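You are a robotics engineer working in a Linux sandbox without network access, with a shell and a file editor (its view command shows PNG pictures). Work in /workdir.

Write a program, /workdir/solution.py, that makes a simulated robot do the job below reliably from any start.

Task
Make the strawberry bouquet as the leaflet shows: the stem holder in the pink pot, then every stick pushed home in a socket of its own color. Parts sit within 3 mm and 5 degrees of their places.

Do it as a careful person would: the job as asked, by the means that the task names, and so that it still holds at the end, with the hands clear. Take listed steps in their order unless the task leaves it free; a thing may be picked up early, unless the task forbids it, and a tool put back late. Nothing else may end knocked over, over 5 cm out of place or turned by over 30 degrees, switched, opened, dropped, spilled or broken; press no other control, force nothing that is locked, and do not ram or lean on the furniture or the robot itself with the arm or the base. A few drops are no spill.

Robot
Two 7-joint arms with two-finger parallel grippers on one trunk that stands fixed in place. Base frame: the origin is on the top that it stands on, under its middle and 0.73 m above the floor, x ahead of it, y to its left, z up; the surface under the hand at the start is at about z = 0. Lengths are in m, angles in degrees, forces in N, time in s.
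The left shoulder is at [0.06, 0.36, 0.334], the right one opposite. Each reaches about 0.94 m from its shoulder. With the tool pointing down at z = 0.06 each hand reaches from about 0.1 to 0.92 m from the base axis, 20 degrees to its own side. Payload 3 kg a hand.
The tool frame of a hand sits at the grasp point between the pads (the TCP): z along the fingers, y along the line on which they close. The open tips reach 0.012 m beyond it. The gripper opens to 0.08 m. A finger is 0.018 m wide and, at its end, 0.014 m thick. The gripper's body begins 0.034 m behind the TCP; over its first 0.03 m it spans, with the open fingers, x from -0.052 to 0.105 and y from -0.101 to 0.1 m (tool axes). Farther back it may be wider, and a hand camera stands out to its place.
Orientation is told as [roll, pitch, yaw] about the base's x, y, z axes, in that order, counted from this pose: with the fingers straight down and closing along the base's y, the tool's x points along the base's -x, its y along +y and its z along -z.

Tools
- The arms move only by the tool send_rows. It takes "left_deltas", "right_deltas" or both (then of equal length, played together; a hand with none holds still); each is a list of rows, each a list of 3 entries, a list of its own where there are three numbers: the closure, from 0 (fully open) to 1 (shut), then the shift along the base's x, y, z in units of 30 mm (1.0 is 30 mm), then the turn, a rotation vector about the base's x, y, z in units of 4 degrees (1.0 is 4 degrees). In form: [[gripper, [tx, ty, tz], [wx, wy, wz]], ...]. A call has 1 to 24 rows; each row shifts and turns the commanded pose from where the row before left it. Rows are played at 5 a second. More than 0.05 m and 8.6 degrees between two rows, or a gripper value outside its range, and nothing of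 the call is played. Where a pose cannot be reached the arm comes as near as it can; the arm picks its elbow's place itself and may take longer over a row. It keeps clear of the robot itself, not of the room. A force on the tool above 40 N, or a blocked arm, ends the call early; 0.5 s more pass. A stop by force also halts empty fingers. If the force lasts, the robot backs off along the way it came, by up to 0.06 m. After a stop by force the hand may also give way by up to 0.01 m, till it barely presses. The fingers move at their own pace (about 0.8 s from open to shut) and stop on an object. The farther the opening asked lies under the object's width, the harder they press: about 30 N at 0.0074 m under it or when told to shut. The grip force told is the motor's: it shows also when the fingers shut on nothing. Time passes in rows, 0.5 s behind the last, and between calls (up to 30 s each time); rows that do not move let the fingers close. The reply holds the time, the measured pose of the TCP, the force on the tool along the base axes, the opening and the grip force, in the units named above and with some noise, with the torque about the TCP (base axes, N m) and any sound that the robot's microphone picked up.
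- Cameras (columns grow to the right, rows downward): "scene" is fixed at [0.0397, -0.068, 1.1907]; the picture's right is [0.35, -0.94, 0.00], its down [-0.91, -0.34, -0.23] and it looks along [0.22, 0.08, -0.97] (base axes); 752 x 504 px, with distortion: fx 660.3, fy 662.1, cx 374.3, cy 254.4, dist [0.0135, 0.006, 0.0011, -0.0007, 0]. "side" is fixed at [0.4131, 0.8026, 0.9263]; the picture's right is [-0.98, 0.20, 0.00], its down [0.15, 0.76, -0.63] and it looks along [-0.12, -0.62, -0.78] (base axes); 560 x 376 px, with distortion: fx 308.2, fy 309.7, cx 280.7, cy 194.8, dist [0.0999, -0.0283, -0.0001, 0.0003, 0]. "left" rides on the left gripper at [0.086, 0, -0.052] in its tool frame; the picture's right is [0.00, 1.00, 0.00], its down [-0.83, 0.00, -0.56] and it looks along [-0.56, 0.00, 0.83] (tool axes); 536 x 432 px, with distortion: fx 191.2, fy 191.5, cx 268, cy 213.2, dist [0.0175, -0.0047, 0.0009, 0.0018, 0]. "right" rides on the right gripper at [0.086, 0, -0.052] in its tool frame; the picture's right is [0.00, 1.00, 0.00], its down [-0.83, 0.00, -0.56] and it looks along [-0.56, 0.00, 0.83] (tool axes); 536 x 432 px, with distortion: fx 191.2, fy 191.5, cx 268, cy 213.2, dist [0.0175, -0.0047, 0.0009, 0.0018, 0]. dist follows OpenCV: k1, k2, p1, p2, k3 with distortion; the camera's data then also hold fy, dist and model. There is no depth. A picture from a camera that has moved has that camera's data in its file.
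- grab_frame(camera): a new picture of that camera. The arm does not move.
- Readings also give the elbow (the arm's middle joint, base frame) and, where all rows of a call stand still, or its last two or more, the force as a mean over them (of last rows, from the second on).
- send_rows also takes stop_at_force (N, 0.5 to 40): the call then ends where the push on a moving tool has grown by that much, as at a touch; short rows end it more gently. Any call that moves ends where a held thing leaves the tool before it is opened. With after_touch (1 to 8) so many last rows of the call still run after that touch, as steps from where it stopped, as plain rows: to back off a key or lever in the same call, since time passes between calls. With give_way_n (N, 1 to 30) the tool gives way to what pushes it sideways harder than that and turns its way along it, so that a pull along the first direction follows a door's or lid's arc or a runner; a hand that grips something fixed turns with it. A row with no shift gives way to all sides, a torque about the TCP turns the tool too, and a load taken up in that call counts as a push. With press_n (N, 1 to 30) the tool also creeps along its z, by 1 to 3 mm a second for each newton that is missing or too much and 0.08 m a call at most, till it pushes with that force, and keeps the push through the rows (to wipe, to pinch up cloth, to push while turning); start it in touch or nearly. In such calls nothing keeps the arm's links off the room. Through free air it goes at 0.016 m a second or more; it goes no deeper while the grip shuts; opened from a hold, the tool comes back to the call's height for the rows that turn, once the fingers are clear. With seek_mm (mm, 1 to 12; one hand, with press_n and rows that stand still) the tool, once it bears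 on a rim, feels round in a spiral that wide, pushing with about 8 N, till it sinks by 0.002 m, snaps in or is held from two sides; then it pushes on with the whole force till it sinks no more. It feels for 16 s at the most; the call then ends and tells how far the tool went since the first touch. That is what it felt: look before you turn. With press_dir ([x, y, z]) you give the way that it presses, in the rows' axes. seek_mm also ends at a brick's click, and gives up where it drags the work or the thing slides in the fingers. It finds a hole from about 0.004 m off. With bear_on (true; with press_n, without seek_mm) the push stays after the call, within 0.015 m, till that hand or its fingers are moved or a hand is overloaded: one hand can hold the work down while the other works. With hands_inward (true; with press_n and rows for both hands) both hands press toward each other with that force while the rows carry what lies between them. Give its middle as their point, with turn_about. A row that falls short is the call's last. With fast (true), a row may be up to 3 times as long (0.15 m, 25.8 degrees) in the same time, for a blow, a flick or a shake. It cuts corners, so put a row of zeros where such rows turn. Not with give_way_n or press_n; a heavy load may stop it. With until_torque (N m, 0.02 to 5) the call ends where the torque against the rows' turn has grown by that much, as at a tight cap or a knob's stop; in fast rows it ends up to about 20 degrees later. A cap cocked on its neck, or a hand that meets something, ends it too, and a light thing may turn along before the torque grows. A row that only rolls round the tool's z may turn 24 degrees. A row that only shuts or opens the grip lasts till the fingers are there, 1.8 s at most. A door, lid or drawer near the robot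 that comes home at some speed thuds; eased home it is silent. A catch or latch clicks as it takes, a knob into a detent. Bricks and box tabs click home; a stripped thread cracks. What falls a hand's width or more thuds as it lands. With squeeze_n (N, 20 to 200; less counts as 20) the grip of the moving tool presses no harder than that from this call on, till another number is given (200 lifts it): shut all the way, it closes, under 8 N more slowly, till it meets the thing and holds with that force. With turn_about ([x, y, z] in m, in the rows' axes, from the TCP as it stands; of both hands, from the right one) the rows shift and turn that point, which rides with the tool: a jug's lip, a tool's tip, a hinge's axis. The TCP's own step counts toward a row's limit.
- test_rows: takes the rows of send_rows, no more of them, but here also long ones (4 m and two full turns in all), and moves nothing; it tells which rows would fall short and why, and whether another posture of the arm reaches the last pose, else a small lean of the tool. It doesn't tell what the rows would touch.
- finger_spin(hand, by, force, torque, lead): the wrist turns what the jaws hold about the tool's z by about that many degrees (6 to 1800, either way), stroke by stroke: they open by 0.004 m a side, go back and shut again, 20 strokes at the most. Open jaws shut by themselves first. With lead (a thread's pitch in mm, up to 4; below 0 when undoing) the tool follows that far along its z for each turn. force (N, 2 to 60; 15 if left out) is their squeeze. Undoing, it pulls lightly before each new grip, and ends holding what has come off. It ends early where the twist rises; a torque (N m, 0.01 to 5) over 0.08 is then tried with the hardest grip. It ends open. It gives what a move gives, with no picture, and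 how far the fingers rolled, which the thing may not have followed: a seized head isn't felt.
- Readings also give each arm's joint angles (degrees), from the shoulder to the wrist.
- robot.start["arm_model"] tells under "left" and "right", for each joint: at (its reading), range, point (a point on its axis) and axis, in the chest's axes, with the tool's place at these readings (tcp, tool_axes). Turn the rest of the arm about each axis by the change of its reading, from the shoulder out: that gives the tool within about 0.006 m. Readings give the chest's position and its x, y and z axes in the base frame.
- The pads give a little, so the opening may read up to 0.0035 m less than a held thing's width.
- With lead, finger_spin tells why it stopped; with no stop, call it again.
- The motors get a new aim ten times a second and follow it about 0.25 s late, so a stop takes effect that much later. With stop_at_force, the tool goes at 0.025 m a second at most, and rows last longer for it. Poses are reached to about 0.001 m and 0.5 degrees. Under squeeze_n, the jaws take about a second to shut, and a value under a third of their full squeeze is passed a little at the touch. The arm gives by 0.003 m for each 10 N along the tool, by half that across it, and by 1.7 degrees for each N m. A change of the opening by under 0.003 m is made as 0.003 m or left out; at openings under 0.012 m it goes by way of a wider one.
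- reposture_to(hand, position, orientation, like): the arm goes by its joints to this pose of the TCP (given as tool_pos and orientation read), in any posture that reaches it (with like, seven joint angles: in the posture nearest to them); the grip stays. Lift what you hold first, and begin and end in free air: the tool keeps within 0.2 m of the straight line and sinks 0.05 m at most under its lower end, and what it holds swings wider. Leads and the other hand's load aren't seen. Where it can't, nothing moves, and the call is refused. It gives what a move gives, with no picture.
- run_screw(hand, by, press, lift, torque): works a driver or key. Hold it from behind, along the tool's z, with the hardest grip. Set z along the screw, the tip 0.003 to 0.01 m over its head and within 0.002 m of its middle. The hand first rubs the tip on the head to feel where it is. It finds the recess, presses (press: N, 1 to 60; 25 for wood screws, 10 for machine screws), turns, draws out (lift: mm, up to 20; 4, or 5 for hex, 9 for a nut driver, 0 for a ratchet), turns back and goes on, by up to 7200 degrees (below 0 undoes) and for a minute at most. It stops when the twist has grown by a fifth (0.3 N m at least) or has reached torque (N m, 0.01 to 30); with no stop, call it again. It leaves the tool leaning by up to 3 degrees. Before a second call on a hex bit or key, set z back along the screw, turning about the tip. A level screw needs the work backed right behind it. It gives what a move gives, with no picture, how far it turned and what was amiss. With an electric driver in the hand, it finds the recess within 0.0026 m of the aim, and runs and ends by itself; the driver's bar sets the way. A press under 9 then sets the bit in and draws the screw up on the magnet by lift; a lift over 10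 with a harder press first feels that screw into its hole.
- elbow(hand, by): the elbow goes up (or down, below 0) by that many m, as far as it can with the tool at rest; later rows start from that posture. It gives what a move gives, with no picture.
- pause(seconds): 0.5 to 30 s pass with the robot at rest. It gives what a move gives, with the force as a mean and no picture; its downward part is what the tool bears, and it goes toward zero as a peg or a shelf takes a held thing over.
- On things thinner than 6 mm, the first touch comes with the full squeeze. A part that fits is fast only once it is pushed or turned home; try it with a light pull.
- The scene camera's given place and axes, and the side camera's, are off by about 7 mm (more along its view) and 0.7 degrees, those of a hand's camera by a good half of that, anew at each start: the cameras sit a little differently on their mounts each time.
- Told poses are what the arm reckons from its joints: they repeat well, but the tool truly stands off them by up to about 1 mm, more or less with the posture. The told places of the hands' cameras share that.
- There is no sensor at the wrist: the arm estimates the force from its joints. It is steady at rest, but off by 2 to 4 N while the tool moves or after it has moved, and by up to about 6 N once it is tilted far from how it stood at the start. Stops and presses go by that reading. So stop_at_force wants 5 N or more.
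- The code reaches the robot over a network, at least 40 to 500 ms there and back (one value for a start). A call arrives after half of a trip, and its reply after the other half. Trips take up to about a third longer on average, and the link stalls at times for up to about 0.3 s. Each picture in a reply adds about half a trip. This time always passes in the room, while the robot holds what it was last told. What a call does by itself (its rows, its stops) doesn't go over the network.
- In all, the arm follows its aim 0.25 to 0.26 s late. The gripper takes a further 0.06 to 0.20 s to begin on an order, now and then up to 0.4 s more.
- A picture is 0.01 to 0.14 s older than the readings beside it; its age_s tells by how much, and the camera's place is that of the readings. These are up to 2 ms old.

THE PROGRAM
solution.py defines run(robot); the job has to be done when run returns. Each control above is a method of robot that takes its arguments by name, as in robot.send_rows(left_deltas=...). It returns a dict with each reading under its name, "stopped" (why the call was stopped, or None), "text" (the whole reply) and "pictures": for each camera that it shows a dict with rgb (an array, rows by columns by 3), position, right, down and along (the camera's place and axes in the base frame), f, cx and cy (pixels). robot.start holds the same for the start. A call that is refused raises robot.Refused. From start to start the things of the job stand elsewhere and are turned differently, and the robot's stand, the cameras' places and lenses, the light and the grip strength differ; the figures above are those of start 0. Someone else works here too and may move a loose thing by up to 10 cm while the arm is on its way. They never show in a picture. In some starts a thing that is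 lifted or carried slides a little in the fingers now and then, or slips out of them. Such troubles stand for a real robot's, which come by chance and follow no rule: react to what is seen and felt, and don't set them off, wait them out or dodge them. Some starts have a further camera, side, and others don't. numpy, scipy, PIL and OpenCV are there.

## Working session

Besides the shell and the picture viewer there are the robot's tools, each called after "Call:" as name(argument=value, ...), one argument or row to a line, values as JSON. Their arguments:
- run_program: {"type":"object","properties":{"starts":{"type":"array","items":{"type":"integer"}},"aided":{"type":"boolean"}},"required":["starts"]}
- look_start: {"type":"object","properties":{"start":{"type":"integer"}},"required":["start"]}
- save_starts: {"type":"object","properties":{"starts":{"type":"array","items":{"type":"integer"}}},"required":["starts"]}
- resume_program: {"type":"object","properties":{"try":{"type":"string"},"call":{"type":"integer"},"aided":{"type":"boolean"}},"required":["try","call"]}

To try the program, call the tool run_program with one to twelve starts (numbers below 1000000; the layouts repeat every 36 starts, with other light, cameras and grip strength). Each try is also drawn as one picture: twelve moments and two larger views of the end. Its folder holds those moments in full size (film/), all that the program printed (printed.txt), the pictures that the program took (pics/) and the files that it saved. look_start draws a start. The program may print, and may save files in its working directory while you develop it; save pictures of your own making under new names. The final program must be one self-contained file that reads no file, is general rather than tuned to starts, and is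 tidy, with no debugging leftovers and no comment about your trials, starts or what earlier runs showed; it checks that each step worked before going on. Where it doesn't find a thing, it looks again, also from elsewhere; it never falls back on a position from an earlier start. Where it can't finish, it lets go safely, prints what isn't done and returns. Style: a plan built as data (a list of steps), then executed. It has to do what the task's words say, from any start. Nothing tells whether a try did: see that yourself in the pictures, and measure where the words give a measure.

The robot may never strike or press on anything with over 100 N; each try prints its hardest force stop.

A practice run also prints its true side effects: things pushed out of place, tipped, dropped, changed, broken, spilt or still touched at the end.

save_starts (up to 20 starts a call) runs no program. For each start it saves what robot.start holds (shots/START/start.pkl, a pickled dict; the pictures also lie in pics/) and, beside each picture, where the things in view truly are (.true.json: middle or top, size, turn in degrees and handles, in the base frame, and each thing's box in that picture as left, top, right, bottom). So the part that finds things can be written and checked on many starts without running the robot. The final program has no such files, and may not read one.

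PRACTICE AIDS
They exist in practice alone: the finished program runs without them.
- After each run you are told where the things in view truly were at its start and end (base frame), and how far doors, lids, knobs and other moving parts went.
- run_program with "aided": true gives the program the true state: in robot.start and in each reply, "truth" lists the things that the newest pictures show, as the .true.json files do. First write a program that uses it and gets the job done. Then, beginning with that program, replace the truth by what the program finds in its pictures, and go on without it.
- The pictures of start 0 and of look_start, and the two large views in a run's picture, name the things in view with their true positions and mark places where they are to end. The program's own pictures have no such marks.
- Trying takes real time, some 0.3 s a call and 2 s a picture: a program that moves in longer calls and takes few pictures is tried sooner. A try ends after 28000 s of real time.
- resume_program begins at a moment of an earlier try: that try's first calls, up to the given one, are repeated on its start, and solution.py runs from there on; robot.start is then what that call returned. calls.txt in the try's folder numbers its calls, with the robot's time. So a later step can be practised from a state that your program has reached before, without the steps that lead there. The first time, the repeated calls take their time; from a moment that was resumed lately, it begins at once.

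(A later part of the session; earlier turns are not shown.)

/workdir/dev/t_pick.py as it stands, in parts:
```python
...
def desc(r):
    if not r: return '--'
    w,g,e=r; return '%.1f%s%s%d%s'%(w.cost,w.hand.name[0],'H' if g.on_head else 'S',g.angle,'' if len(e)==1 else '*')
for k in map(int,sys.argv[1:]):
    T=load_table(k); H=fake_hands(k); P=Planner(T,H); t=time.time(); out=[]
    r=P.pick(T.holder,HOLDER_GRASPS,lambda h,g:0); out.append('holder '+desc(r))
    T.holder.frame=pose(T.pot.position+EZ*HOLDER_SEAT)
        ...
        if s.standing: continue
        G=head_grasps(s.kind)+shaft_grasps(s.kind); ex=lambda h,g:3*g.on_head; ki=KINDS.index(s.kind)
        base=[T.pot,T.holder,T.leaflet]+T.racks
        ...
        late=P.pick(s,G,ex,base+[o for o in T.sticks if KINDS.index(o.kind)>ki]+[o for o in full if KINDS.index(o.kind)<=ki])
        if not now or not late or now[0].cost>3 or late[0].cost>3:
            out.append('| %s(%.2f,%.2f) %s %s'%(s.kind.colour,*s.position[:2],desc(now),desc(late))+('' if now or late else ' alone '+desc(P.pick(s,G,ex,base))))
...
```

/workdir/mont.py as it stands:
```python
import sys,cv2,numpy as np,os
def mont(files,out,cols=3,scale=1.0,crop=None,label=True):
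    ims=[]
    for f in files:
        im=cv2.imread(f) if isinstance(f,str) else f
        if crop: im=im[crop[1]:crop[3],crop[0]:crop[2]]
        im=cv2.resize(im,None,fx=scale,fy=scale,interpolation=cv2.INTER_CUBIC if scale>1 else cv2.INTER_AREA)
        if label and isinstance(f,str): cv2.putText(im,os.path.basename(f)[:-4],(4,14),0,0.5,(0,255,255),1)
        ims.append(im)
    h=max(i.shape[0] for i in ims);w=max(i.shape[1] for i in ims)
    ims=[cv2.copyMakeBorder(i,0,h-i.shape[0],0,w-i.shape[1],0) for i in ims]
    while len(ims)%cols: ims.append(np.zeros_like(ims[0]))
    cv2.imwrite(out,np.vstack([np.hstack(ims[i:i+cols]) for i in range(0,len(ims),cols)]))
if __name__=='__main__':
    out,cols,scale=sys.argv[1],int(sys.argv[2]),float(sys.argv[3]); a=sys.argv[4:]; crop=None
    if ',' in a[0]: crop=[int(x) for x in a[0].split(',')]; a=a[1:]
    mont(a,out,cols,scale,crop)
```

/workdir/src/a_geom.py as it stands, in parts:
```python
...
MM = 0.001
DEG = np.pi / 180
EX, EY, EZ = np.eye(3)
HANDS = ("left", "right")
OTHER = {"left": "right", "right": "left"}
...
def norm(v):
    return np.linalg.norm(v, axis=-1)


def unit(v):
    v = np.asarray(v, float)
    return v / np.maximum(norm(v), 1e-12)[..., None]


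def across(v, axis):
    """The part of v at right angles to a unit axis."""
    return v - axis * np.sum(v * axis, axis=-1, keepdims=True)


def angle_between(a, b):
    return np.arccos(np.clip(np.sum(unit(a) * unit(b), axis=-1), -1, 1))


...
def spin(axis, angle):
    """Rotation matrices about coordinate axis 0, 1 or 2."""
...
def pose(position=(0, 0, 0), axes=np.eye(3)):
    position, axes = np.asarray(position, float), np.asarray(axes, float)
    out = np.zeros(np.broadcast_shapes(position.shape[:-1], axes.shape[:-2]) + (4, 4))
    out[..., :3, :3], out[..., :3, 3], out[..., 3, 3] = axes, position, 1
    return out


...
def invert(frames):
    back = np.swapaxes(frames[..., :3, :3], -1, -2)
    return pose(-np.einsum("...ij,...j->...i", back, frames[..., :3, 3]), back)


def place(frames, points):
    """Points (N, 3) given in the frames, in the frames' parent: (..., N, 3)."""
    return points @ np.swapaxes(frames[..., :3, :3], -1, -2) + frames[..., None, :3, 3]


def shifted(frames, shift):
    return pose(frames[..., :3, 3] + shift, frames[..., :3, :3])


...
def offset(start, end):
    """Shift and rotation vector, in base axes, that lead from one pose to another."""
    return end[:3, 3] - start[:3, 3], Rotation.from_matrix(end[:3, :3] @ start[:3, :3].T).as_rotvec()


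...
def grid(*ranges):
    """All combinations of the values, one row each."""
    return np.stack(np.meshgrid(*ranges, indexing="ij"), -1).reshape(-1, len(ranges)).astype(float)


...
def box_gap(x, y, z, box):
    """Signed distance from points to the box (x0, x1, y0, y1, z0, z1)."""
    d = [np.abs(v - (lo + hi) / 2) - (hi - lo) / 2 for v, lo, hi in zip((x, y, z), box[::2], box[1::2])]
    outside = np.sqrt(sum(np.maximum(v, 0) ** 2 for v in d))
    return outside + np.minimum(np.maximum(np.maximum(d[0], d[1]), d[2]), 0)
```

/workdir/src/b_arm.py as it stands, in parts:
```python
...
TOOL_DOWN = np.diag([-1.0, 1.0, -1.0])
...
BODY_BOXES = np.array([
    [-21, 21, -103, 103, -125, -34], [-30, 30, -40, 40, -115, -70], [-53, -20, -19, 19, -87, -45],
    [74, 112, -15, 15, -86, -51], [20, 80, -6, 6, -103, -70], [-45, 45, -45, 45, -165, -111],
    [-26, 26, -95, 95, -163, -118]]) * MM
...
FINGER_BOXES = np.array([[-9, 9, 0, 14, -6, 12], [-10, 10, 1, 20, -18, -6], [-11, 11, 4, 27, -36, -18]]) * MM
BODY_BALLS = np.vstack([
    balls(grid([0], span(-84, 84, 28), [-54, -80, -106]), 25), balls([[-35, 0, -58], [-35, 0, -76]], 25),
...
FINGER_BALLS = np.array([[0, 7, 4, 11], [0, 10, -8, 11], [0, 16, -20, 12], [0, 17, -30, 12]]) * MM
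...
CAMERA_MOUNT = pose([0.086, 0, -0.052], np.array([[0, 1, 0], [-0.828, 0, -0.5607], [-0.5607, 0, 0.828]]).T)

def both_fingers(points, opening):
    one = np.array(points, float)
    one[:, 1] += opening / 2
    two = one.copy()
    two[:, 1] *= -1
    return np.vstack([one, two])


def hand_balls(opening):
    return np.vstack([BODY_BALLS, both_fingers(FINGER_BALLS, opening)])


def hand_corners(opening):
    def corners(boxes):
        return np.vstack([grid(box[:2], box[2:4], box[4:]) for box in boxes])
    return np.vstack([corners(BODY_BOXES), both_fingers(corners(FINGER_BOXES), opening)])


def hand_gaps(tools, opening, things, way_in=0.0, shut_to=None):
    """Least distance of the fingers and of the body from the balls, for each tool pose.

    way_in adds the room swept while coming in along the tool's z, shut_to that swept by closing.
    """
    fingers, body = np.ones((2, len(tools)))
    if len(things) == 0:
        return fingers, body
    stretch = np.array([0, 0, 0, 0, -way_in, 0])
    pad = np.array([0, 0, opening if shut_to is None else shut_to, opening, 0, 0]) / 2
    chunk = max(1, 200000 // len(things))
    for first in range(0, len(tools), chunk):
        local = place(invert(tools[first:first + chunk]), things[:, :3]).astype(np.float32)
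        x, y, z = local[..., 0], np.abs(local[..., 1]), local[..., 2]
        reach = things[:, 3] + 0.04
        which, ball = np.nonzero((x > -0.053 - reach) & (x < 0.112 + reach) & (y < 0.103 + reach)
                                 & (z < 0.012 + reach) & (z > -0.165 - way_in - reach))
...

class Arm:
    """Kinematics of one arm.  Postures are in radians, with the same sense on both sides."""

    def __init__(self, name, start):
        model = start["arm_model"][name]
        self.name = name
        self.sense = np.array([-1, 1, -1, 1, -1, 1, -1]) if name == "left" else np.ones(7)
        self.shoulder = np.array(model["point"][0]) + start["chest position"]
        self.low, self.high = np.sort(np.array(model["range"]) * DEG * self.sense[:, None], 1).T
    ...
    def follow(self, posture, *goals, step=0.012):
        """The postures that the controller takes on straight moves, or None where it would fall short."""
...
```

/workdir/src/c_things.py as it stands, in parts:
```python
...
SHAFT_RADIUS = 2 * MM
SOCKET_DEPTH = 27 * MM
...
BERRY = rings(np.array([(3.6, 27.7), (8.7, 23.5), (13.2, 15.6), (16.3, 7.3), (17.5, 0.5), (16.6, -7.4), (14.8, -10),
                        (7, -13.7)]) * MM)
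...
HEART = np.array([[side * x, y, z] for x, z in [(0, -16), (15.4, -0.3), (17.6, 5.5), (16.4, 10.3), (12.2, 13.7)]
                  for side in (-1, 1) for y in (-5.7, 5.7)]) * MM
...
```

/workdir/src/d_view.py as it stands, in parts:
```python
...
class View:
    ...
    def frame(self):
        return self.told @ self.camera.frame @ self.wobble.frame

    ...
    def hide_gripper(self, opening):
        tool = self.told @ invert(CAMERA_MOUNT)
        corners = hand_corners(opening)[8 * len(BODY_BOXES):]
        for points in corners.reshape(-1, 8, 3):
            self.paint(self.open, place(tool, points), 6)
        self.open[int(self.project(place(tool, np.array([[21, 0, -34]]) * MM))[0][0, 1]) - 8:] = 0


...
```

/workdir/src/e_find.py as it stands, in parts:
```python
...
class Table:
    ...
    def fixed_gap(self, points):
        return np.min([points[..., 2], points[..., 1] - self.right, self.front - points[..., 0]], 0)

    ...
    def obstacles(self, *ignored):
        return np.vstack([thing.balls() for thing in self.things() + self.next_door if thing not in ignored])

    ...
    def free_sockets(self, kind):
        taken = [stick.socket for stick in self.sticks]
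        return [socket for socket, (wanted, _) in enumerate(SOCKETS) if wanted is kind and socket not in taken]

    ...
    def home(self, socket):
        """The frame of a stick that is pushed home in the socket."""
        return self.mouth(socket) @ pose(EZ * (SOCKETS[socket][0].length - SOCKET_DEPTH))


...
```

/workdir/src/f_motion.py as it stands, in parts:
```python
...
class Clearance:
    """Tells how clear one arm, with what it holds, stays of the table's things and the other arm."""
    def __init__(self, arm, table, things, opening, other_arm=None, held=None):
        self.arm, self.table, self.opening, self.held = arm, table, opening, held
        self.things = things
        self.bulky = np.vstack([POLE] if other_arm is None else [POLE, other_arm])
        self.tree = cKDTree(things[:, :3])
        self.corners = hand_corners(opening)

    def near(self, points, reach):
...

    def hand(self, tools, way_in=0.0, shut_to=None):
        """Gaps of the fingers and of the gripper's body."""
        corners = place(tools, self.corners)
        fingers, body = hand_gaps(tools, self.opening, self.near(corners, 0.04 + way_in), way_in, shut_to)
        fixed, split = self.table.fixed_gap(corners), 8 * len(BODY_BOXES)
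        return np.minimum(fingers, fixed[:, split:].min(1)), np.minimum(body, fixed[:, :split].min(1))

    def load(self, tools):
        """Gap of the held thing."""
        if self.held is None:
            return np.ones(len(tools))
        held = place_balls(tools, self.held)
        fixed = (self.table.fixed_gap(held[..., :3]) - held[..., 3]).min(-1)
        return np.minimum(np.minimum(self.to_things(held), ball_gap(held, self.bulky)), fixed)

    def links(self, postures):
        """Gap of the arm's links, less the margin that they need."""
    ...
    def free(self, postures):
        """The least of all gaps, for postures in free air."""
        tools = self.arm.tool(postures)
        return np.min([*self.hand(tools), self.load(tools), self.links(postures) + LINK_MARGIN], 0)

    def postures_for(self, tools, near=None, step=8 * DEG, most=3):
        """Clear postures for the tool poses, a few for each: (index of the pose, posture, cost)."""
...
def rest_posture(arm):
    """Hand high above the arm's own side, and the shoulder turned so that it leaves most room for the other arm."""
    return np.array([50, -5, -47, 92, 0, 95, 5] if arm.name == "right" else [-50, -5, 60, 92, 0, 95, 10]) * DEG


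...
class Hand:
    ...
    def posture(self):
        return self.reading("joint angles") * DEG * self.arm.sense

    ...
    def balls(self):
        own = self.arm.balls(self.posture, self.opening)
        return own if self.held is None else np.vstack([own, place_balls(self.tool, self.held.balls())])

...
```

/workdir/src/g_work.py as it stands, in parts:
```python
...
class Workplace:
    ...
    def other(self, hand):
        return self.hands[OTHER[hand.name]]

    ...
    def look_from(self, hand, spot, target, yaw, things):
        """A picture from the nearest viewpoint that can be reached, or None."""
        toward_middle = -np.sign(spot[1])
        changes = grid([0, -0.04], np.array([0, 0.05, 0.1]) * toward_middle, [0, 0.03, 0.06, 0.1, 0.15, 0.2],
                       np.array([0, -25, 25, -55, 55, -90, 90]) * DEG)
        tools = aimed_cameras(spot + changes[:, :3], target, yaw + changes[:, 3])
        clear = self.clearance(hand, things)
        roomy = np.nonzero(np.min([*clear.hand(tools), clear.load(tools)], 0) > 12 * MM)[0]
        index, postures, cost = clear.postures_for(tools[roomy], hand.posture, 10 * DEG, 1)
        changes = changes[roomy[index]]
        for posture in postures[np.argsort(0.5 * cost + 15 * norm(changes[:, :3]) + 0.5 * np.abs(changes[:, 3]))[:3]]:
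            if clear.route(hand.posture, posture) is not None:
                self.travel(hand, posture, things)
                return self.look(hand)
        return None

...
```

```bash
cd /workdir && python3 - <<'EOF'
s=open('/workdir/src/b_arm.py').read()
old=s[s.index("def both_fingers("):s.index("class Arm:")]
new='''def both_fingers(points, opening):
    """Points or balls of one finger, for both fingers at one or more openings."""
    one = points + np.multiply.outer(opening, np.eye(points.shape[1])[1] / 2)[..., None, :]
    return np.concatenate([one, one * (1 - 2 * np.eye(points.shape[1])[1])], -2)


def hand_balls(opening):
    return np.vstack([BODY_BALLS, both_fingers(FINGER_BALLS, opening)])


def hand_gaps(tools, opening, things, way_in=0.0, shut_to=None):
    """Least distance of the fingers and of the body from the balls, for each tool pose.

    way_in adds the room swept while coming in along the tool's z, shut_to that swept by closing.
    """
    fingers, body = np.full((2, len(tools)), 0.04)
    outer, inner = (np.broadcast_to(gap, len(tools)).astype(np.float32) / 2
                    for gap in (opening, opening if shut_to is None else shut_to))
    chunk = max(1, 200000 // max(len(things), 1))
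    for first in range(0, len(tools), chunk):
        local = place(invert(tools[first:first + chunk]), things[:, :3]).astype(np.float32)
        x, y, z = local[..., 0], np.abs(local[..., 1]), local[..., 2]
        reach = things[:, 3] + 0.04
        which, ball = np.nonzero((x > -0.053 - reach) & (x < 0.112 + reach) & (y < 0.103 + reach)
                                 & (z < 0.012 + reach) & (z > -0.165 - way_in - reach))
        x, y, z, which = x[which, ball], y[which, ball], z[which, ball], which + first
        for out, boxes, low, high in ((fingers, FINGER_BOXES, inner[which], outer[which]), (body, BODY_BOXES, 0, 0)):
            gaps = np.min([box_gap(x, y, z, (x0, x1, y0 + low, y1 + high, z0 - way_in, z1))
                           for x0, x1, y0, y1, z0, z1 in boxes.tolist()], 0)
            np.minimum.at(out, which, gaps - things[ball, 3])
    return fingers, body


'''
s=s.replace(old,new)
s=s.replace('''BODY_BALLS = np.vstack([''','''BODY_CORNERS, FINGER_CORNERS = (np.vstack([grid(box[:2], box[2:4], box[4:]) for box in boxes])
                                for boxes in (BODY_BOXES, FINGER_BOXES))
BODY_BALLS = np.vstack([''')
open('/workdir/src/b_arm.py','w').write(s)
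s=open('/workdir/src/d_view.py').read()
s=s.replace("""        corners = hand_corners(opening)[8 * len(BODY_BOXES):]
        for points in corners.reshape(-1, 8, 3):""","""        for points in both_fingers(FINGER_CORNERS, opening).reshape(-1, 8, 3):""")
open('/workdir/src/d_view.py','w').write(s)
s=open('/workdir/src/f_motion.py').read()
s=s.replace("        self.corners = hand_corners(opening)\n","")
old=s[s.index("    def hand(self"):s.index("    def load(self")]
new='''    def hand(self, tools, opening, way_in=0.0, shut_to=None):
        """Gaps of the fingers and of the gripper's body."""
        corners = place(tools, both_fingers(FINGER_CORNERS, opening)), place(tools, BODY_CORNERS)
        gaps = hand_gaps(tools, opening, self.near(np.concatenate(corners, 1), 0.04 + way_in), way_in, shut_to)
        return [np.minimum(gap, self.table.fixed_gap(points).min(1)) for gap, points in zip(gaps, corners)]

'''
s=s.replace(old,new).replace("*self.hand(tools), self.load","*self.hand(tools, self.opening), self.load")
open('/workdir/src/f_motion.py','w').write(s)
s=open('/workdir/src/g_work.py').read()
s=s.replace("*clear.hand(tools), clear.load","*clear.hand(tools, hand.opening), clear.load")
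open('/workdir/src/g_work.py','w').write(s)
EOF
cat > src/h_plan.py <<'EOF'
# ---------------------------------------------------------------------------- ways to do things

RUN_UP = 70 * MM  # straight part before a grasp
BACK_OFF = 38 * MM  # straight part after letting go
STAGING = 12 * MM  # height of a stick's tip over its socket where the straight part begins
LIFT = 0.11
PLANTING_ANGLES = np.arange(-30, 41, 10) * DEG
HAND_OVER_COST = 3.0
# A grasp is set by: distance below the head, angle of the tip from the fingers toward the camera, roll round the
# stick, skew of the pads, how far the fingers stop short, how far they stand aside, and their play on either side.
GRASP_UNITS = np.array([MM, DEG, DEG, DEG, MM, MM, MM])
HEAD_LIMITS = np.array([[0, -115, -360, -65, 0, -3, 3.5], [0, 115, 360, 65, 7, 3, 8]]) * GRASP_UNITS
SHAFT_LIMITS = np.array([[32, -150, -360, -15, 0, -5, 4.5], [140, 150, 360, 15, 9, 5, 9]]) * GRASP_UNITS


@dataclass(eq=False)
class Grasps:
    """Tool poses in a thing's frame, one or a stack of them."""
    tool: np.ndarray
    width: np.ndarray
    opening: np.ndarray
    cost: np.ndarray
    settings: np.ndarray

    def __getitem__(self, index):
        return Grasps(*(column[index] for column in vars(self).values()))

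    def __add__(self, more):
        return Grasps(*map(np.concatenate, zip(vars(self).values(), vars(more).values())))

    @property
    def on_head(self):
        return self.settings[..., 0] == 0


@dataclass(eq=False)
class Way:
    """A tool pose that a hand can get to on a straight line from a posture."""
    hand: Hand
    tool: np.ndarray
    posture: np.ndarray
    cost: float
    choice: int


def stick_grasps(kind, settings):
    on_head = settings[:, :1] == 0
    settings = np.where(on_head, np.clip(settings, *HEAD_LIMITS), np.clip(settings, *SHAFT_LIMITS))
    below, angle, roll, skew, short, aside, play = settings.T
    on_head = on_head[:, 0]
    np.minimum(below, kind.length - 5 * MM, out=below)
    if kind.flat:
        roll[on_head] = np.round(roll[on_head] / (np.pi / 2)) * np.pi / 2
        skew[on_head & (np.abs(np.sin(roll)) < 0.5)] = 0
    tools = pose(np.outer(-below, EZ), spin(2, roll) @ spin(1, -angle) @ TOOL_DOWN @ spin(2, skew))
    points = place(invert(tools[on_head]), HEART if kind.flat else BERRY)
    touching = [side * points[..., 1:2] > (side * points[..., 1:2]).max(1, keepdims=True) - MM for side in (1, -1)]
    one, two = ((points * near).sum(1) / near.sum(1) for near in touching)
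    middle, width = np.zeros((len(tools), 3)), np.full(len(tools), 2 * SHAFT_RADIUS)
    middle[on_head], width[on_head] = (one + two) / 2, np.ptp(points[..., 1], axis=1)
    cost = ((below - 55 * MM) / 0.045) ** 2 + ((np.abs(angle) - np.pi / 2) / 0.7) ** 2 + (skew / 0.2) ** 2 + 0.3 * (angle < 0)
    cost[on_head] = (angle_between(one - two, EY) / 0.25) ** 4 + np.abs(skew[on_head])
    cost += tight(10 * MM - short + 2 * MM * on_head, 3 * MM) + tight(play - np.abs(aside), 3 * MM) + (aside / 0.008) ** 2
    return Grasps(tools @ pose(middle + np.outer(aside, EY) - np.outer(short, EZ)), width, width + 2 * play, cost, settings)


def head_grasps(kind, angles=PLANTING_ANGLES, plays=(5 * MM, 8 * MM)):
    return stick_grasps(kind, grid([0], angles, np.arange(0, 360, 180 if kind.flat else 15) * DEG, [0], [4 * MM], [0], plays))


def shaft_grasps(kind):
    return stick_grasps(kind, grid(np.arange(40, kind.length / MM - 8, 15), [-110, -90, -70, 70, 90, 110],
                                   np.arange(0, 360, 15), [0], [2], [0], [9]) * GRASP_UNITS)


def holder_grasps():
    """From above, by the middle socket."""
    turns = np.arange(0, 360, 7.5) * DEG
    return Grasps(pose(EZ * 47 * MM, spin(2, turns) @ TOOL_DOWN), *np.outer([16 * MM, 32 * MM, 0], np.ones(len(turns))),
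                  np.zeros((len(turns), 7)))


def backed(tools, distance=RUN_UP):
    return tools @ pose(-EZ * distance)


def tight(gap, scale):
    return 3 * np.exp(np.minimum(-gap / scale, 8))


def tightness(fingers, body):
    """A cost for small gaps of the fingers and of the gripper's body; TOO_TIGHT and more where they are too small."""
    return tight(fingers, 3 * MM) + tight(body, 6 * MM) + TOO_TIGHT * ((fingers < MM) | (body < 2 * MM))


TOO_TIGHT = 100.0


class Planner:
    """Looks for ways on the model of the table, with the idle arm at rest."""

    def __init__(self, table, hands):
        self.table, self.hands = table, hands
        self.random = np.random.default_rng(0)

    def clearance(self, hand, things, held=None):
        idle = self.hands[OTHER[hand.name]].arm
        return Clearance(hand.arm, self.table, things, 0.05, idle.balls(rest_posture(idle), 0.05), held)

    @staticmethod
    def best_way(hand, clear, tools, costs, moves):
        """The cheapest of the tool poses from which the arm can make moves(choice).

        These are lists of poses; the first list leads, backwards, to where the approach begins.
        """
        order = np.argsort(costs)[:(costs < TOO_TIGHT).sum()]
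        order = order[np.unique((1.02 ** np.arange(400) - 1) // 0.02).astype(int).clip(max=len(order) - 1)] if len(order) else order
        order = order[np.sort(np.unique(order, return_index=True)[1])]
        best = None
        for batch in np.array_split(order, len(order) // 30 + 1):
            if len(batch) == 0 or best and costs[batch[0]] + 0.3 > best.cost:
                break
            index, postures, strain = clear.postures_for(tools[batch])
            totals = costs[batch[index]] + 0.6 * strain
            for i in np.argsort(totals)[:40]:
                choice = batch[index[i]]
                if best and totals[i] > best.cost:
                    break
                trails = [hand.arm.follow(postures[i], *move, step=0.02) for move in moves(choice)]
                if trails and all(trail is not None for trail in trails) and clear.links(np.vstack(trails)).min() > -3 * MM:
                    best = Way(hand, tools[choice], trails[0][-1], totals[i], choice)
        return best

    @staticmethod
    def exits(thing, others):
        """Ways to take the thing out of its place without moving others: lists of shifts."""
        if isinstance(thing, Stick) and thing.standing:
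            return [[thing.axis * LIFT]]
        ahead = unit(across(thing.axis, EZ))
        side = np.cross(EZ, ahead)
        paths = [[EZ * LIFT]] + [[(way + EZ * rise) * length, way * length + EZ * LIFT]
                                 for length in (0.02, 0.045, 0.08) for rise in (1, 0.15)
                                 for way in (ahead, side, -side, -ahead) if isinstance(thing, Stick)]
        own = thing.balls()
        near = [some[norm(some[:, :3] - thing.position) < 0.25] for some in (other.balls() for other in others)]
        trees = [(cKDTree(some[:, :3]), some[:, 3]) for some in near if len(some)]

        def gaps(shifts):
            points = (own[:, :3] + shifts[:, None]).reshape(-1, 3)
            found = [tree.query(points, distance_upper_bound=0.06) + (np.append(radii, 0),) for tree, radii in trees]
            return np.array([((distance - radii[index]).reshape(len(shifts), -1) - own[:, 3]).min()
                             for distance, index, radii in found])

        allowed = np.minimum(gaps(np.zeros((1, 3))), MM) - 1.5 * MM
        return list(itertools.islice((path for path in paths if (gaps(along_path(path, 2 * MM)) > allowed).all()), 4))

    def pick(self, thing, going_on, others=None):
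        """The best (way, grasp, exit) to pick the thing up, or None.  going_on(hand, grasps) is the cost of what follows."""
        others = [other for other in (others or self.table.things()) + self.table.next_door if other is not thing]
        exits, things = self.exits(thing, others), np.vstack([other.balls() for other in others])
        if not exits:
            return None
        clear = {hand: self.clearance(hand, things) for hand in self.hands.values()}
        room = Clearance(None, self.table, things, 0, np.vstack([hand.arm.foot for hand in clear]))

        def rated(grasps):
            grasps = grasps[(thing.frame @ grasps.tool)[:, 2, 2] < -0.25]
            own = hand_gaps(grasps.tool, grasps.opening, thing.balls(), RUN_UP)
            grasps = grasps[(own[0] > 0.5 * MM) & (own[1] > 3 * MM)]
            tools = thing.frame @ grasps.tool
            gaps = room.hand(tools, grasps.opening, RUN_UP, grasps.width)
            return replace(grasps, cost=grasps.cost + 0.7 * (1 + tools[:, 2, 2]) + tightness(*gaps))

        def best_of(grasps):
            tools = thing.frame @ grasps.tool

            @cache
            def exit_for(choice):
                return next((path for path in exits if tightness(*room.hand(
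                    shifted(tools[choice], along_path(path, 8 * MM)), grasps.width[choice])).max() < TOO_TIGHT), None)

            def moves(choice):
                path = exit_for(choice)
                return [[backed(tools[choice])], shifted(tools[choice], np.array(path))] if path else []

            ways = [self.best_way(hand, clear[hand], tools, grasps.cost + going_on(hand, grasps), moves) for hand in clear]
            way = min(filter(None, ways), key=lambda way: way.cost, default=None)
            return way and (way, grasps[way.choice], exit_for(way.choice))

        if not isinstance(thing, Stick):
            return best_of(rated(holder_grasps()))
        grasps = rated(head_grasps(thing.kind) + shaft_grasps(thing.kind))
        found = best_of(grasps)
        if found and found[1].cost < 2.5:
            return found
        for limits in (HEAD_LIMITS, SHAFT_LIMITS):
            some = rated(stick_grasps(thing.kind, self.random.uniform(*limits, (3000, 7))))
            for spread in (0.5, 0.3, 0.15):
                seeds = np.repeat(some.settings[np.argsort(some.cost % TOO_TIGHT)[:60]], 8, 0)
                noise = self.random.normal(0, spread, seeds.shape) * [20, 30, 25, 25, 5, 5, 4] * GRASP_UNITS
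                some += rated(stick_grasps(thing.kind, seeds + noise * (limits[0] < limits[1])))
            grasps += some
        return best_of(grasps)

    def plant(self, hand, stick, sockets=None):
        """The best (way, socket) to push the held stick home, or None."""
        table, kind = self.table, stick.kind
        sockets = table.free_sockets(kind) if sockets is None else sockets
        rolls = pose(axes=spin(2, np.arange(0, 360, 180 if kind.flat else 7.5) * DEG))
        homes = np.concatenate([table.home(socket) @ rolls for socket in sockets])
        tools = homes @ invert(stick.frame)
        rise = homes[:, :3, 2] * (SOCKET_DEPTH + STAGING)
        clear, opening = self.clearance(hand, table.obstacles()), kind.thickness + 10 * MM
        costs = tightness(*clear.hand(tools, opening, BACK_OFF))
        for share in (0.5, 1):
            costs += 0.2 * tightness(*clear.hand(shifted(tools, rise * share), opening))
        way = self.best_way(hand, clear, tools, costs,
                            lambda choice: ([shifted(tools[choice], rise[choice])], [backed(tools[choice], BACK_OFF)]))
        return way and (way, sockets[way.choice // len(rolls)])


def along_path(path, step):
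    return np.vstack([np.linspace(a, b, int(norm(b - a) / step) + 2) for a, b in zip([np.zeros(3)] + path, path)])


EOF
python3 - <<'EOF'
s=open('/workdir/dev/t_pick.py').read()
s=s.replace("g.angle,","g.settings[1]/DEG,").replace("P.pick(T.holder,HOLDER_GRASPS,","P.pick(T.holder,").replace("G=head_grasps(s.kind)+shaft_grasps(s.kind); ","").replace("s,G,ex","s,ex").replace("now[0].cost>3 or late[0].cost>3","now[0].cost>9")
open('/workdir/dev/t_pick.py','w').write(s)
EOF
export OMP_NUM_THREADS=1; python3 dev/t_pick.py $(seq 0 12) > /tmp/a.txt & python3 dev/t_pick.py $(seq 13 24) > /tmp/b.txt; wait; cat /tmp/a.txt /tmp/b.txt
```

```text
0 2s holder -- | red(0.46,-0.42) 6.4rS-75 -- | red(0.49,-0.11) -- 9.2rS100
1 4s holder --
2 5s holder -- | red(0.48,-0.21) -- -- alone --
3 3s holder 0.1lH0 | red(0.50,-0.11) -- -- alone -- | pink(0.30,0.10) -- 7.1rS-126
4 4s holder 0.1lH0 | white(0.37,-0.14) -- -- alone 4.4rH88
5 5s holder 0.1lH0 | white(0.22,-0.32) -- -- alone 5.9lH96 | red(0.40,-0.22) -- -- alone --
6 4s holder 0.1lH0 | red(0.48,-0.12) -- 6.4rS-88 | red(0.21,-0.27) -- 8.8lS95
7 3s holder 0.1lH0 | red(0.44,-0.29) -- -- alone 6.0rS-84 | red(0.22,-0.15) -- -- alone --
8 3s holder 0.1lH0 | pink(0.24,0.20) -- -- alone 4.6rS-102
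9 4s holder 0.1lH0 | red(0.51,-0.04) 7.7lH92 --
10 4s holder 0.1lH0 | red(0.50,-0.08) 10.8rS-81 --
11 5s holder 0.1lH0 | red(0.51,-0.17) -- -- alone 7.2lS-97 | red(0.45,-0.08) -- -- alone --
12 2s holder --
13 3s holder 0.1lH0 | red(0.50,-0.13) -- -- alone --
14 4s holder -- | red(0.30,-0.17) 9.6lH-85 --
15 4s holder --
16 2s holder 0.1lH0 | red(0.45,-0.29) -- 10.3rH94
17 2s holder 0.1lH0 | red(0.50,-0.22) -- 5.5lS-88*
18 3s holder 0.1lH0 | red(0.47,-0.12) -- -- alone --
19 3s holder 0.1lH0 | red(0.46,-0.09) -- -- alone 7.3rS84*
20 5s holder 0.1lH0 | red(0.49,-0.08) -- -- alone --
21 2s holder 0.1lH0
22 5s holder 0.1lH0 | gold(0.21,-0.43) -- -- alone 8.6rH-85 | red(0.28,-0.21) 6.9lS88 -- | pink(0.29,0.01) 11.2rH-49* 9.2lH-62*
23 3s holder 0.1rH0 | red(0.47,-0.40) -- 4.0rS89 | red(0.19,-0.22) -- -- alone --
24 2s holder 0.1lH0
```

```bash
cd /workdir && python3 - <<'EOF'
s=open('/workdir/src/h_plan.py').read()
old=s[s.index("        for limits in (HEAD_LIMITS, SHAFT_LIMITS):"):s.index("    def plant(")]
new='''        for limits in (HEAD_LIMITS, SHAFT_LIMITS):
            some = rated(stick_grasps(thing.kind, self.grasps_from_above(thing, limits, 1500)))
            for spread in (0.4, 0.25, 0.15, 0.1):
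                luck = self.random.gumbel(0, 8 * spread, len(some.cost))
                seeds = np.repeat(some.settings[np.argsort(some.cost % TOO_TIGHT - luck)[:80]], 6, 0)
                noise = self.random.normal(0, spread, seeds.shape) * [30, 20, 20, 30, 5, 5, 4] * GRASP_UNITS
                some += rated(stick_grasps(thing.kind, seeds + noise * (limits[0] < limits[1])))
            grasps += some
        return best_of(grasps)

    def grasps_from_above(self, stick, limits, count):
        """Random settings for grasps that come more or less from above."""
        settings = self.random.uniform(*limits, (count, 7))
        up, side = stick.frame[2, :3], self.random.choice([-1, 1], count)
        lean = self.random.normal(0, 1, (2, count)) * self.random.choice([4, 12, 30], (2, count)) * DEG
        settings[:, 0] *= (stick.kind.length - limits[0, 0]) / SHAFT_LIMITS[1, 0]
        settings[:, 0] += limits[0, 0] * 0.7
        settings[:, 1] = side * (np.arccos(up[2]) + lean[0])
        settings[:, 2] = np.arctan2(-side * up[1], -side * up[0]) + lean[1]
        return settings

'''
new=new.replace('''        settings[:, 0] *= (stick.kind.length - limits[0, 0]) / SHAFT_LIMITS[1, 0]
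        settings[:, 0] += limits[0, 0] * 0.7
''','').replace("self.random.uniform(*limits, (count, 7))","self.random.uniform(limits[0], np.minimum(limits[1], [stick.kind.length] + [9] * 6), (count, 7))")
s=s.replace(old,new).replace("np.exp(np.minimum(-gap / scale, 8))","np.minimum(np.exp(np.minimum(-gap / scale, 3)), 2 + np.abs(gap) / scale * 0.5)")
open('/workdir/src/h_plan.py','w').write(s)
EOF
export OMP_NUM_THREADS=1; python3 dev/t_pick.py $(seq 0 12) > /tmp/a.txt & python3 dev/t_pick.py $(seq 13 24) > /tmp/b.txt; wait; cat /tmp/a.txt /tmp/b.txt
```

```text
0 3s holder --
1 5s holder -- | pink(0.26,0.10) 1.8rS-109* --
2 8s holder --
3 4s holder 0.1lH0
4 5s holder 0.1lH0 | white(0.37,-0.14) -- -- alone 4.5lH91
5 5s holder 0.1lH0 | white(0.22,-0.32) -- 6.3lH101 | red(0.40,-0.22) 10.0lS-104 --
6 7s holder 0.1lH0
7 5s holder 0.1lH0 | red(0.44,-0.29) -- 4.2rS-89
8 5s holder 0.1lH0 | pink(0.24,0.20) -- -- alone 3.3rS105
9 5s holder 0.1lH0
10 6s holder 0.1lH0
11 6s holder 0.1lH0
12 3s holder --
13 4s holder 0.1lH0
14 6s holder --
15 6s holder --
16 3s holder 0.1lH0
17 3s holder 0.1lH0
18 4s holder 0.1lH0
19 4s holder 0.1lH0
20 7s holder 0.1lH0
21 3s holder 0.1lH0
22 8s holder 0.1lH0 | gold(0.21,-0.43) 11.1rH-83* 9.1rH-83* | pink(0.29,0.01) -- 6.5rH-60*
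23 3s holder 0.1rH0
24 3s holder 0.1lH0
```

```bash
cd /workdir && python3 - <<'EOF'
exec(open('/workdir/dev/env.py').read())
E=[]
for k in range(36):
    st=load(k)
    for h in HANDS:
        p=st['pictures'][h]; told=pose(p['position'],np.array([p[x] for x in('right','down','along')]).T)
        T=pose(st[h+'_tool_pos'],Rotation.from_euler('xyz',st[h+'_orientation'],degrees=True).as_matrix()@TOOL_DOWN)
        a,b=offset(CAMERA_MOUNT,invert(T)@told); E.append(list(a*1e3)+list(b/DEG)+[p['f']])
E=np.array(E); print(E.mean(0),E.std(0),E.min(0),E.max(0)); print({k:v for k,v in p.items() if k!='rgb'})
EOF
grep -v truth runs/010_start21/printed.txt | cut -c1-260 | head -40; cat dev/ex4.py
```

```text
[  0.441   0.016  -0.671  -0.003  -0.119  -0.004 191.2  ] [0.956 1.    0.815 0.059 0.051 0.061 0.   ] [ -1.004  -1.7    -2.     -0.158  -0.227  -0.138 191.2  ] [  2.01    1.61    1.1     0.112   0.049   0.144 191.2  ]
{'position': array([ 0.467, -0.141,  0.414]), 'right': array([ 0.005,  1.   , -0.   ]), 'down': array([ 0.825, -0.004,  0.564]), 'along': array([ 0.564, -0.003, -0.825]), 'f': 191.2, 'cx': 268.0, 'cy': 213.2, 'fy': 191.5, 'dist': array([ 0.018, -0.005,  0.001,  0.002,  0.   ]), 'model': 'radial', 'age_s': 0.038}
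{'stopped': None, 'time_s': 63.8, 'left_tool_pos': [0.29, 0.126, 0.2541], 'left_orientation': [-9.6, -29.0, -54.1], 'left_force': [0.6, 1.5, 1.3], 'left_moment': [-0.31, 0.15, -0.13], 'left_opening': 0.0317, 'left_grip_force': 0.1, 'left_joint angles': [-15.3,
[ 0.2557 -0.0404  0.2416]
     [('pink', [0.256, -0.04, 0.038], 0, [0.0, 0.076]), ('stem', [0.256, -0.041, 0.078], 0, [0.05, 0.105]), ('gold', [0.256, -0.041, 0.183], 1, [0.111, 0.255])]
1 1 at [ 0.5  1.4 -0.1] end [  0.2   1.1 -13.8] [-0.3, -0.3, -0.6] [0.09, 0.04, -0.02] 0.0302 None
1 -1 at [-0.2 -0.5  0.4] end [ -0.3  -0.3 -13.9] [1.3, 0.7, 0.1] [-0.06, 0.1, -0.04] 0.03 None
1 2 at [-0.5  2.5  0.1] end [ -0.1   3.1 -13.5] [0.3, 0.7, -0.6] [-0.18, 0.04, -0.08] 0.0298 None
1 -2 at [ 0.5 -1.9 -0.1] end [ 1.3 -1.7 -5.6] [1.5, -0.9, 0.0] [0.09, 0.18, 0.0] 0.0298 stopped in row 5 (right hand): the force on the tool changed by as much as was asked; the commanded pose now lies on the row's line, as far along as the tool got
1 3 at [-0.8  3.  -0.3] end [ -0.1   3.3 -14.3] [-0.3, 0.4, -1.3] [-0.02, -0.06, -0.09] 0.0297 None
     [('pink', [0.256, -0.04, 0.038], 0, [0.0, 0.076]), ('stem', [0.256, -0.041, 0.078], 0, [0.05, 0.105]), ('gold', [0.255, -0.038, 0.168], 2, [0.096, 0.24])]
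1 -3 at [ 0.5 -3.2 -0.7] end [ 0.6 -2.3 -5.5] [0.9, -0.8, 2.2] [0.19, 0.2, 0.06] 0.0297 stopped in row 5 (right hand): the force on the tool changed by as much as was asked; the commanded pose now lies on the row's line, as far along as the tool got
     [('pink', [0.256, -0.04, 0.038], 0, [0.0, 0.076]), ('stem', [0.256, -0.041, 0.078], 0, [0.05, 0.105]), ('gold', [0.256, -0.044, 0.176], 2, [0.104, 0.248])]
1 4 at [ 0.   4.5 -0.2] end [  0.5   4.6 -13.3] [-0.2, 1.3, -1.1] [-0.17, 0.09, -0.03] 0.0296 None
     [('pink', [0.256, -0.04, 0.038], 0, [0.0, 0.076]), ('stem', [0.256, -0.041, 0.078], 0, [0.05, 0.105]), ('gold', [0.256, -0.037, 0.168], 2, [0.096, 0.24])]
1 -4 at [ 0.1 -3.6 -0.2] end [ 0.3 -3.  -5.4] [0.2, -0.9, 1.5] [0.1, 0.09, 0.0] 0.0296 stopped in row 5 (right hand): the force on the tool changed by as much as was asked; the commanded pose now lies on the row's line, as far along as the tool got
     [('pink', [0.256, -0.04, 0.038], 0, [0.0, 0.076]), ('stem', [0.256, -0.041, 0.078], 0, [0.05, 0.105]), ('gold', [0.255, -0.045, 0.176], 2, [0.104, 0.248])]
0 1 at [ 1.4 -0.5 -0.3] end [ 1.7 -0.5 -5.6] [0.6, 1.0, 1.4] [-0.08, 0.1, -0.09] 0.0295 stopped in row 5 (right hand): the force on the tool changed by as much as was asked; the commanded pose now lies on the row's line, as far along as the tool got
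0 -1 at [-1.2  0.5 -0.5] end [-1.7  0.6 -5.2] [0.9, 0.7, 0.4] [-0.07, 0.17, -0.07] 0.0294 stopped in row 6 (right hand): the force on the tool changed by as much as was asked; the commanded pose now lies on the row's line, as far along as the tool got
0 2 at [ 2.1 -0.1  0.4] end [ 2.4  0.5 -5.6] [2.5, -0.1, 0.7] [-0.05, 0.35, -0.13] 0.0294 stopped in row 5 (right hand): the force on the tool changed by as much as was asked; the commanded pose now lies on the row's line, as far along as the tool got
0 -2 at [-1.8  0.8  0.2] end [-1.5  1.3 -5.4] [0.5, -1.0, 1.0] [0.07, 0.02, -0.06] 0.0294 stopped in row 5 (right hand): the force on the tool changed by as much as was asked; the commanded pose now lies on the row's line, as far along as the tool got
0 3 at [ 2.7 -1.3  0.6] end [ 3.  -0.4 -5.5] [0.5, 1.1, -1.1] [-0.09, 0.03, 0.0] 0.0294 stopped in row 5 (right hand): the force on the tool changed by as much as was asked; the commanded pose now lies on the row's line, as far along as the tool got
     [('pink', [0.256, -0.04, 0.038], 0, [0.0, 0.076]), ('stem', [0.256, -0.041, 0.078], 0, [0.05, 0.105]), ('gold', [0.257, -0.043, 0.176], 3, [0.104, 0.249])]
0 -3 at [-3.  -0.2  0.3] end [ -3.2   0.1 -13.8] [-0.1, 1.5, -1.5] [-0.13, 0.01, 0.0] 0.0294 None
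     [('pink', [0.256, -0.04, 0.038], 0, [0.0, 0.076]), ('stem', [0.256, -0.041, 0.078], 0, [0.05, 0.105]), ('gold', [0.25, -0.042, 0.168], 3, [0.095, 0.241])]
0 4 at [ 3.5  0.2 -0.1] end [ 4.1  0.7 -5.4] [0.7, -0.2, 1.2] [0.04, 0.11, -0.05] 0.0293 stopped in row 5 (right hand): the force on the tool changed by as much as was asked; the commanded pose now lies on the row's line, as far along as the tool got
     [('pink', [0.256, -0.04, 0.038], 0, [0.0, 0.076]), ('stem', [0.256, -0.041, 0.078], 0, [0.05, 0.105]), ('gold', [0.257, -0.042, 0.176], 4, [0.104, 0.249])]
0 -4 at [-3.8 -1.  -0.2] end [ -3.9  -0.8 -14.1] [1.4, 1.1, 0.1] [-0.17, 0.2, -0.06] 0.0293 None
     [('pink', [0.256, -0.04, 0.038], 0, [0.0, 0.076]), ('stem', [0.256, -0.041, 0.078], 0, [0.05, 0.105]), ('gold', [0.249, -0.043, 0.168], 4, [0.095, 0.24])]
time_s: 149.3
left_tool_pos: [0.2901, 0.1262, 0.254]
left_orientation: [-9.7, -28.9, -54.1]
left_force: [0.9, 1.4, 1.5]
left_moment: [-0.3, 0.17, -0.14]
left_opening: 0.0317
left_grip_force: 0.0
left_joint angles: [-15.4, -82.2, 59.7, 173.6, 89.5, 82.8, -69.6]
left_elbow: [-0.2181, 0.2102, 0.4178]
right_tool_pos: [0.2561, -0.04, 0.2363]
right_orientation: [-0.4, -0.1, -0.3]
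right_force: [-1.6, -0.2, -0.1]
right_moment: [-0.02, -0.07, -0.01]
def run(robot):
    s=robot.start
    print({k:s[k] for k in s if k not in('pictures','text','truth','arm_model')})
    def mv(d,step=.004,**k):
        n=max(1,int(np.ceil(norm(np.array(d))/step)))
        return robot.send_rows(right_deltas=[[1,list(np.array(d)/n/.03),[0,0,0]]]*n,**k)
    def tr():
        r=robot.grab_frame(camera='left')
        print('    ',[(t['name'][:4],t['centre'],t['tilt'],t['foot_top_z']) for t in r['truth'] if t['name'][:6] in('gold s','stem h','pink p')])
    r=mv([0,0,0]);p0=np.array(r['right_tool_pos']);print(p0);tr()
    for ax in (1,0):
      for o in (1,-1,2,-2,3,-3,4,-4):
        d=np.zeros(3);d[ax]=o*MM
        r=mv(p0+d-r['right_tool_pos'],.01)
        a=np.array(r['right_tool_pos'])
        r=mv([0,0,-.014],.002,stop_at_force=6)
        print(ax,o,'at',np.round((a-p0)*1e3,1),'end',np.round((r['right_tool_pos']-p0)*1e3,1),r['right_force'],r['right_moment'],r['right_opening'],r['stopped'])
        if abs(o)>=3: tr()
        r=mv([0,0,p0[2]-r['right_tool_pos'][2]],.01)
    r=mv(p0-r['right_tool_pos'],.01)
    r=mv([0,0,-.045],.002,stop_at_force=8);print(r['text'])
    for i in range(4):
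        r=mv([0,0,-.002]);print(r['right_tool_pos'],r['right_force'],[l for l in r['text'].split('\n') if not l.startswith(('left_','right_','chest','time_s'))])
    tr()
    for i in range(8):
        r=mv([0,0,.003]);print(r['right_tool_pos'],r['right_force'])
    tr()
```

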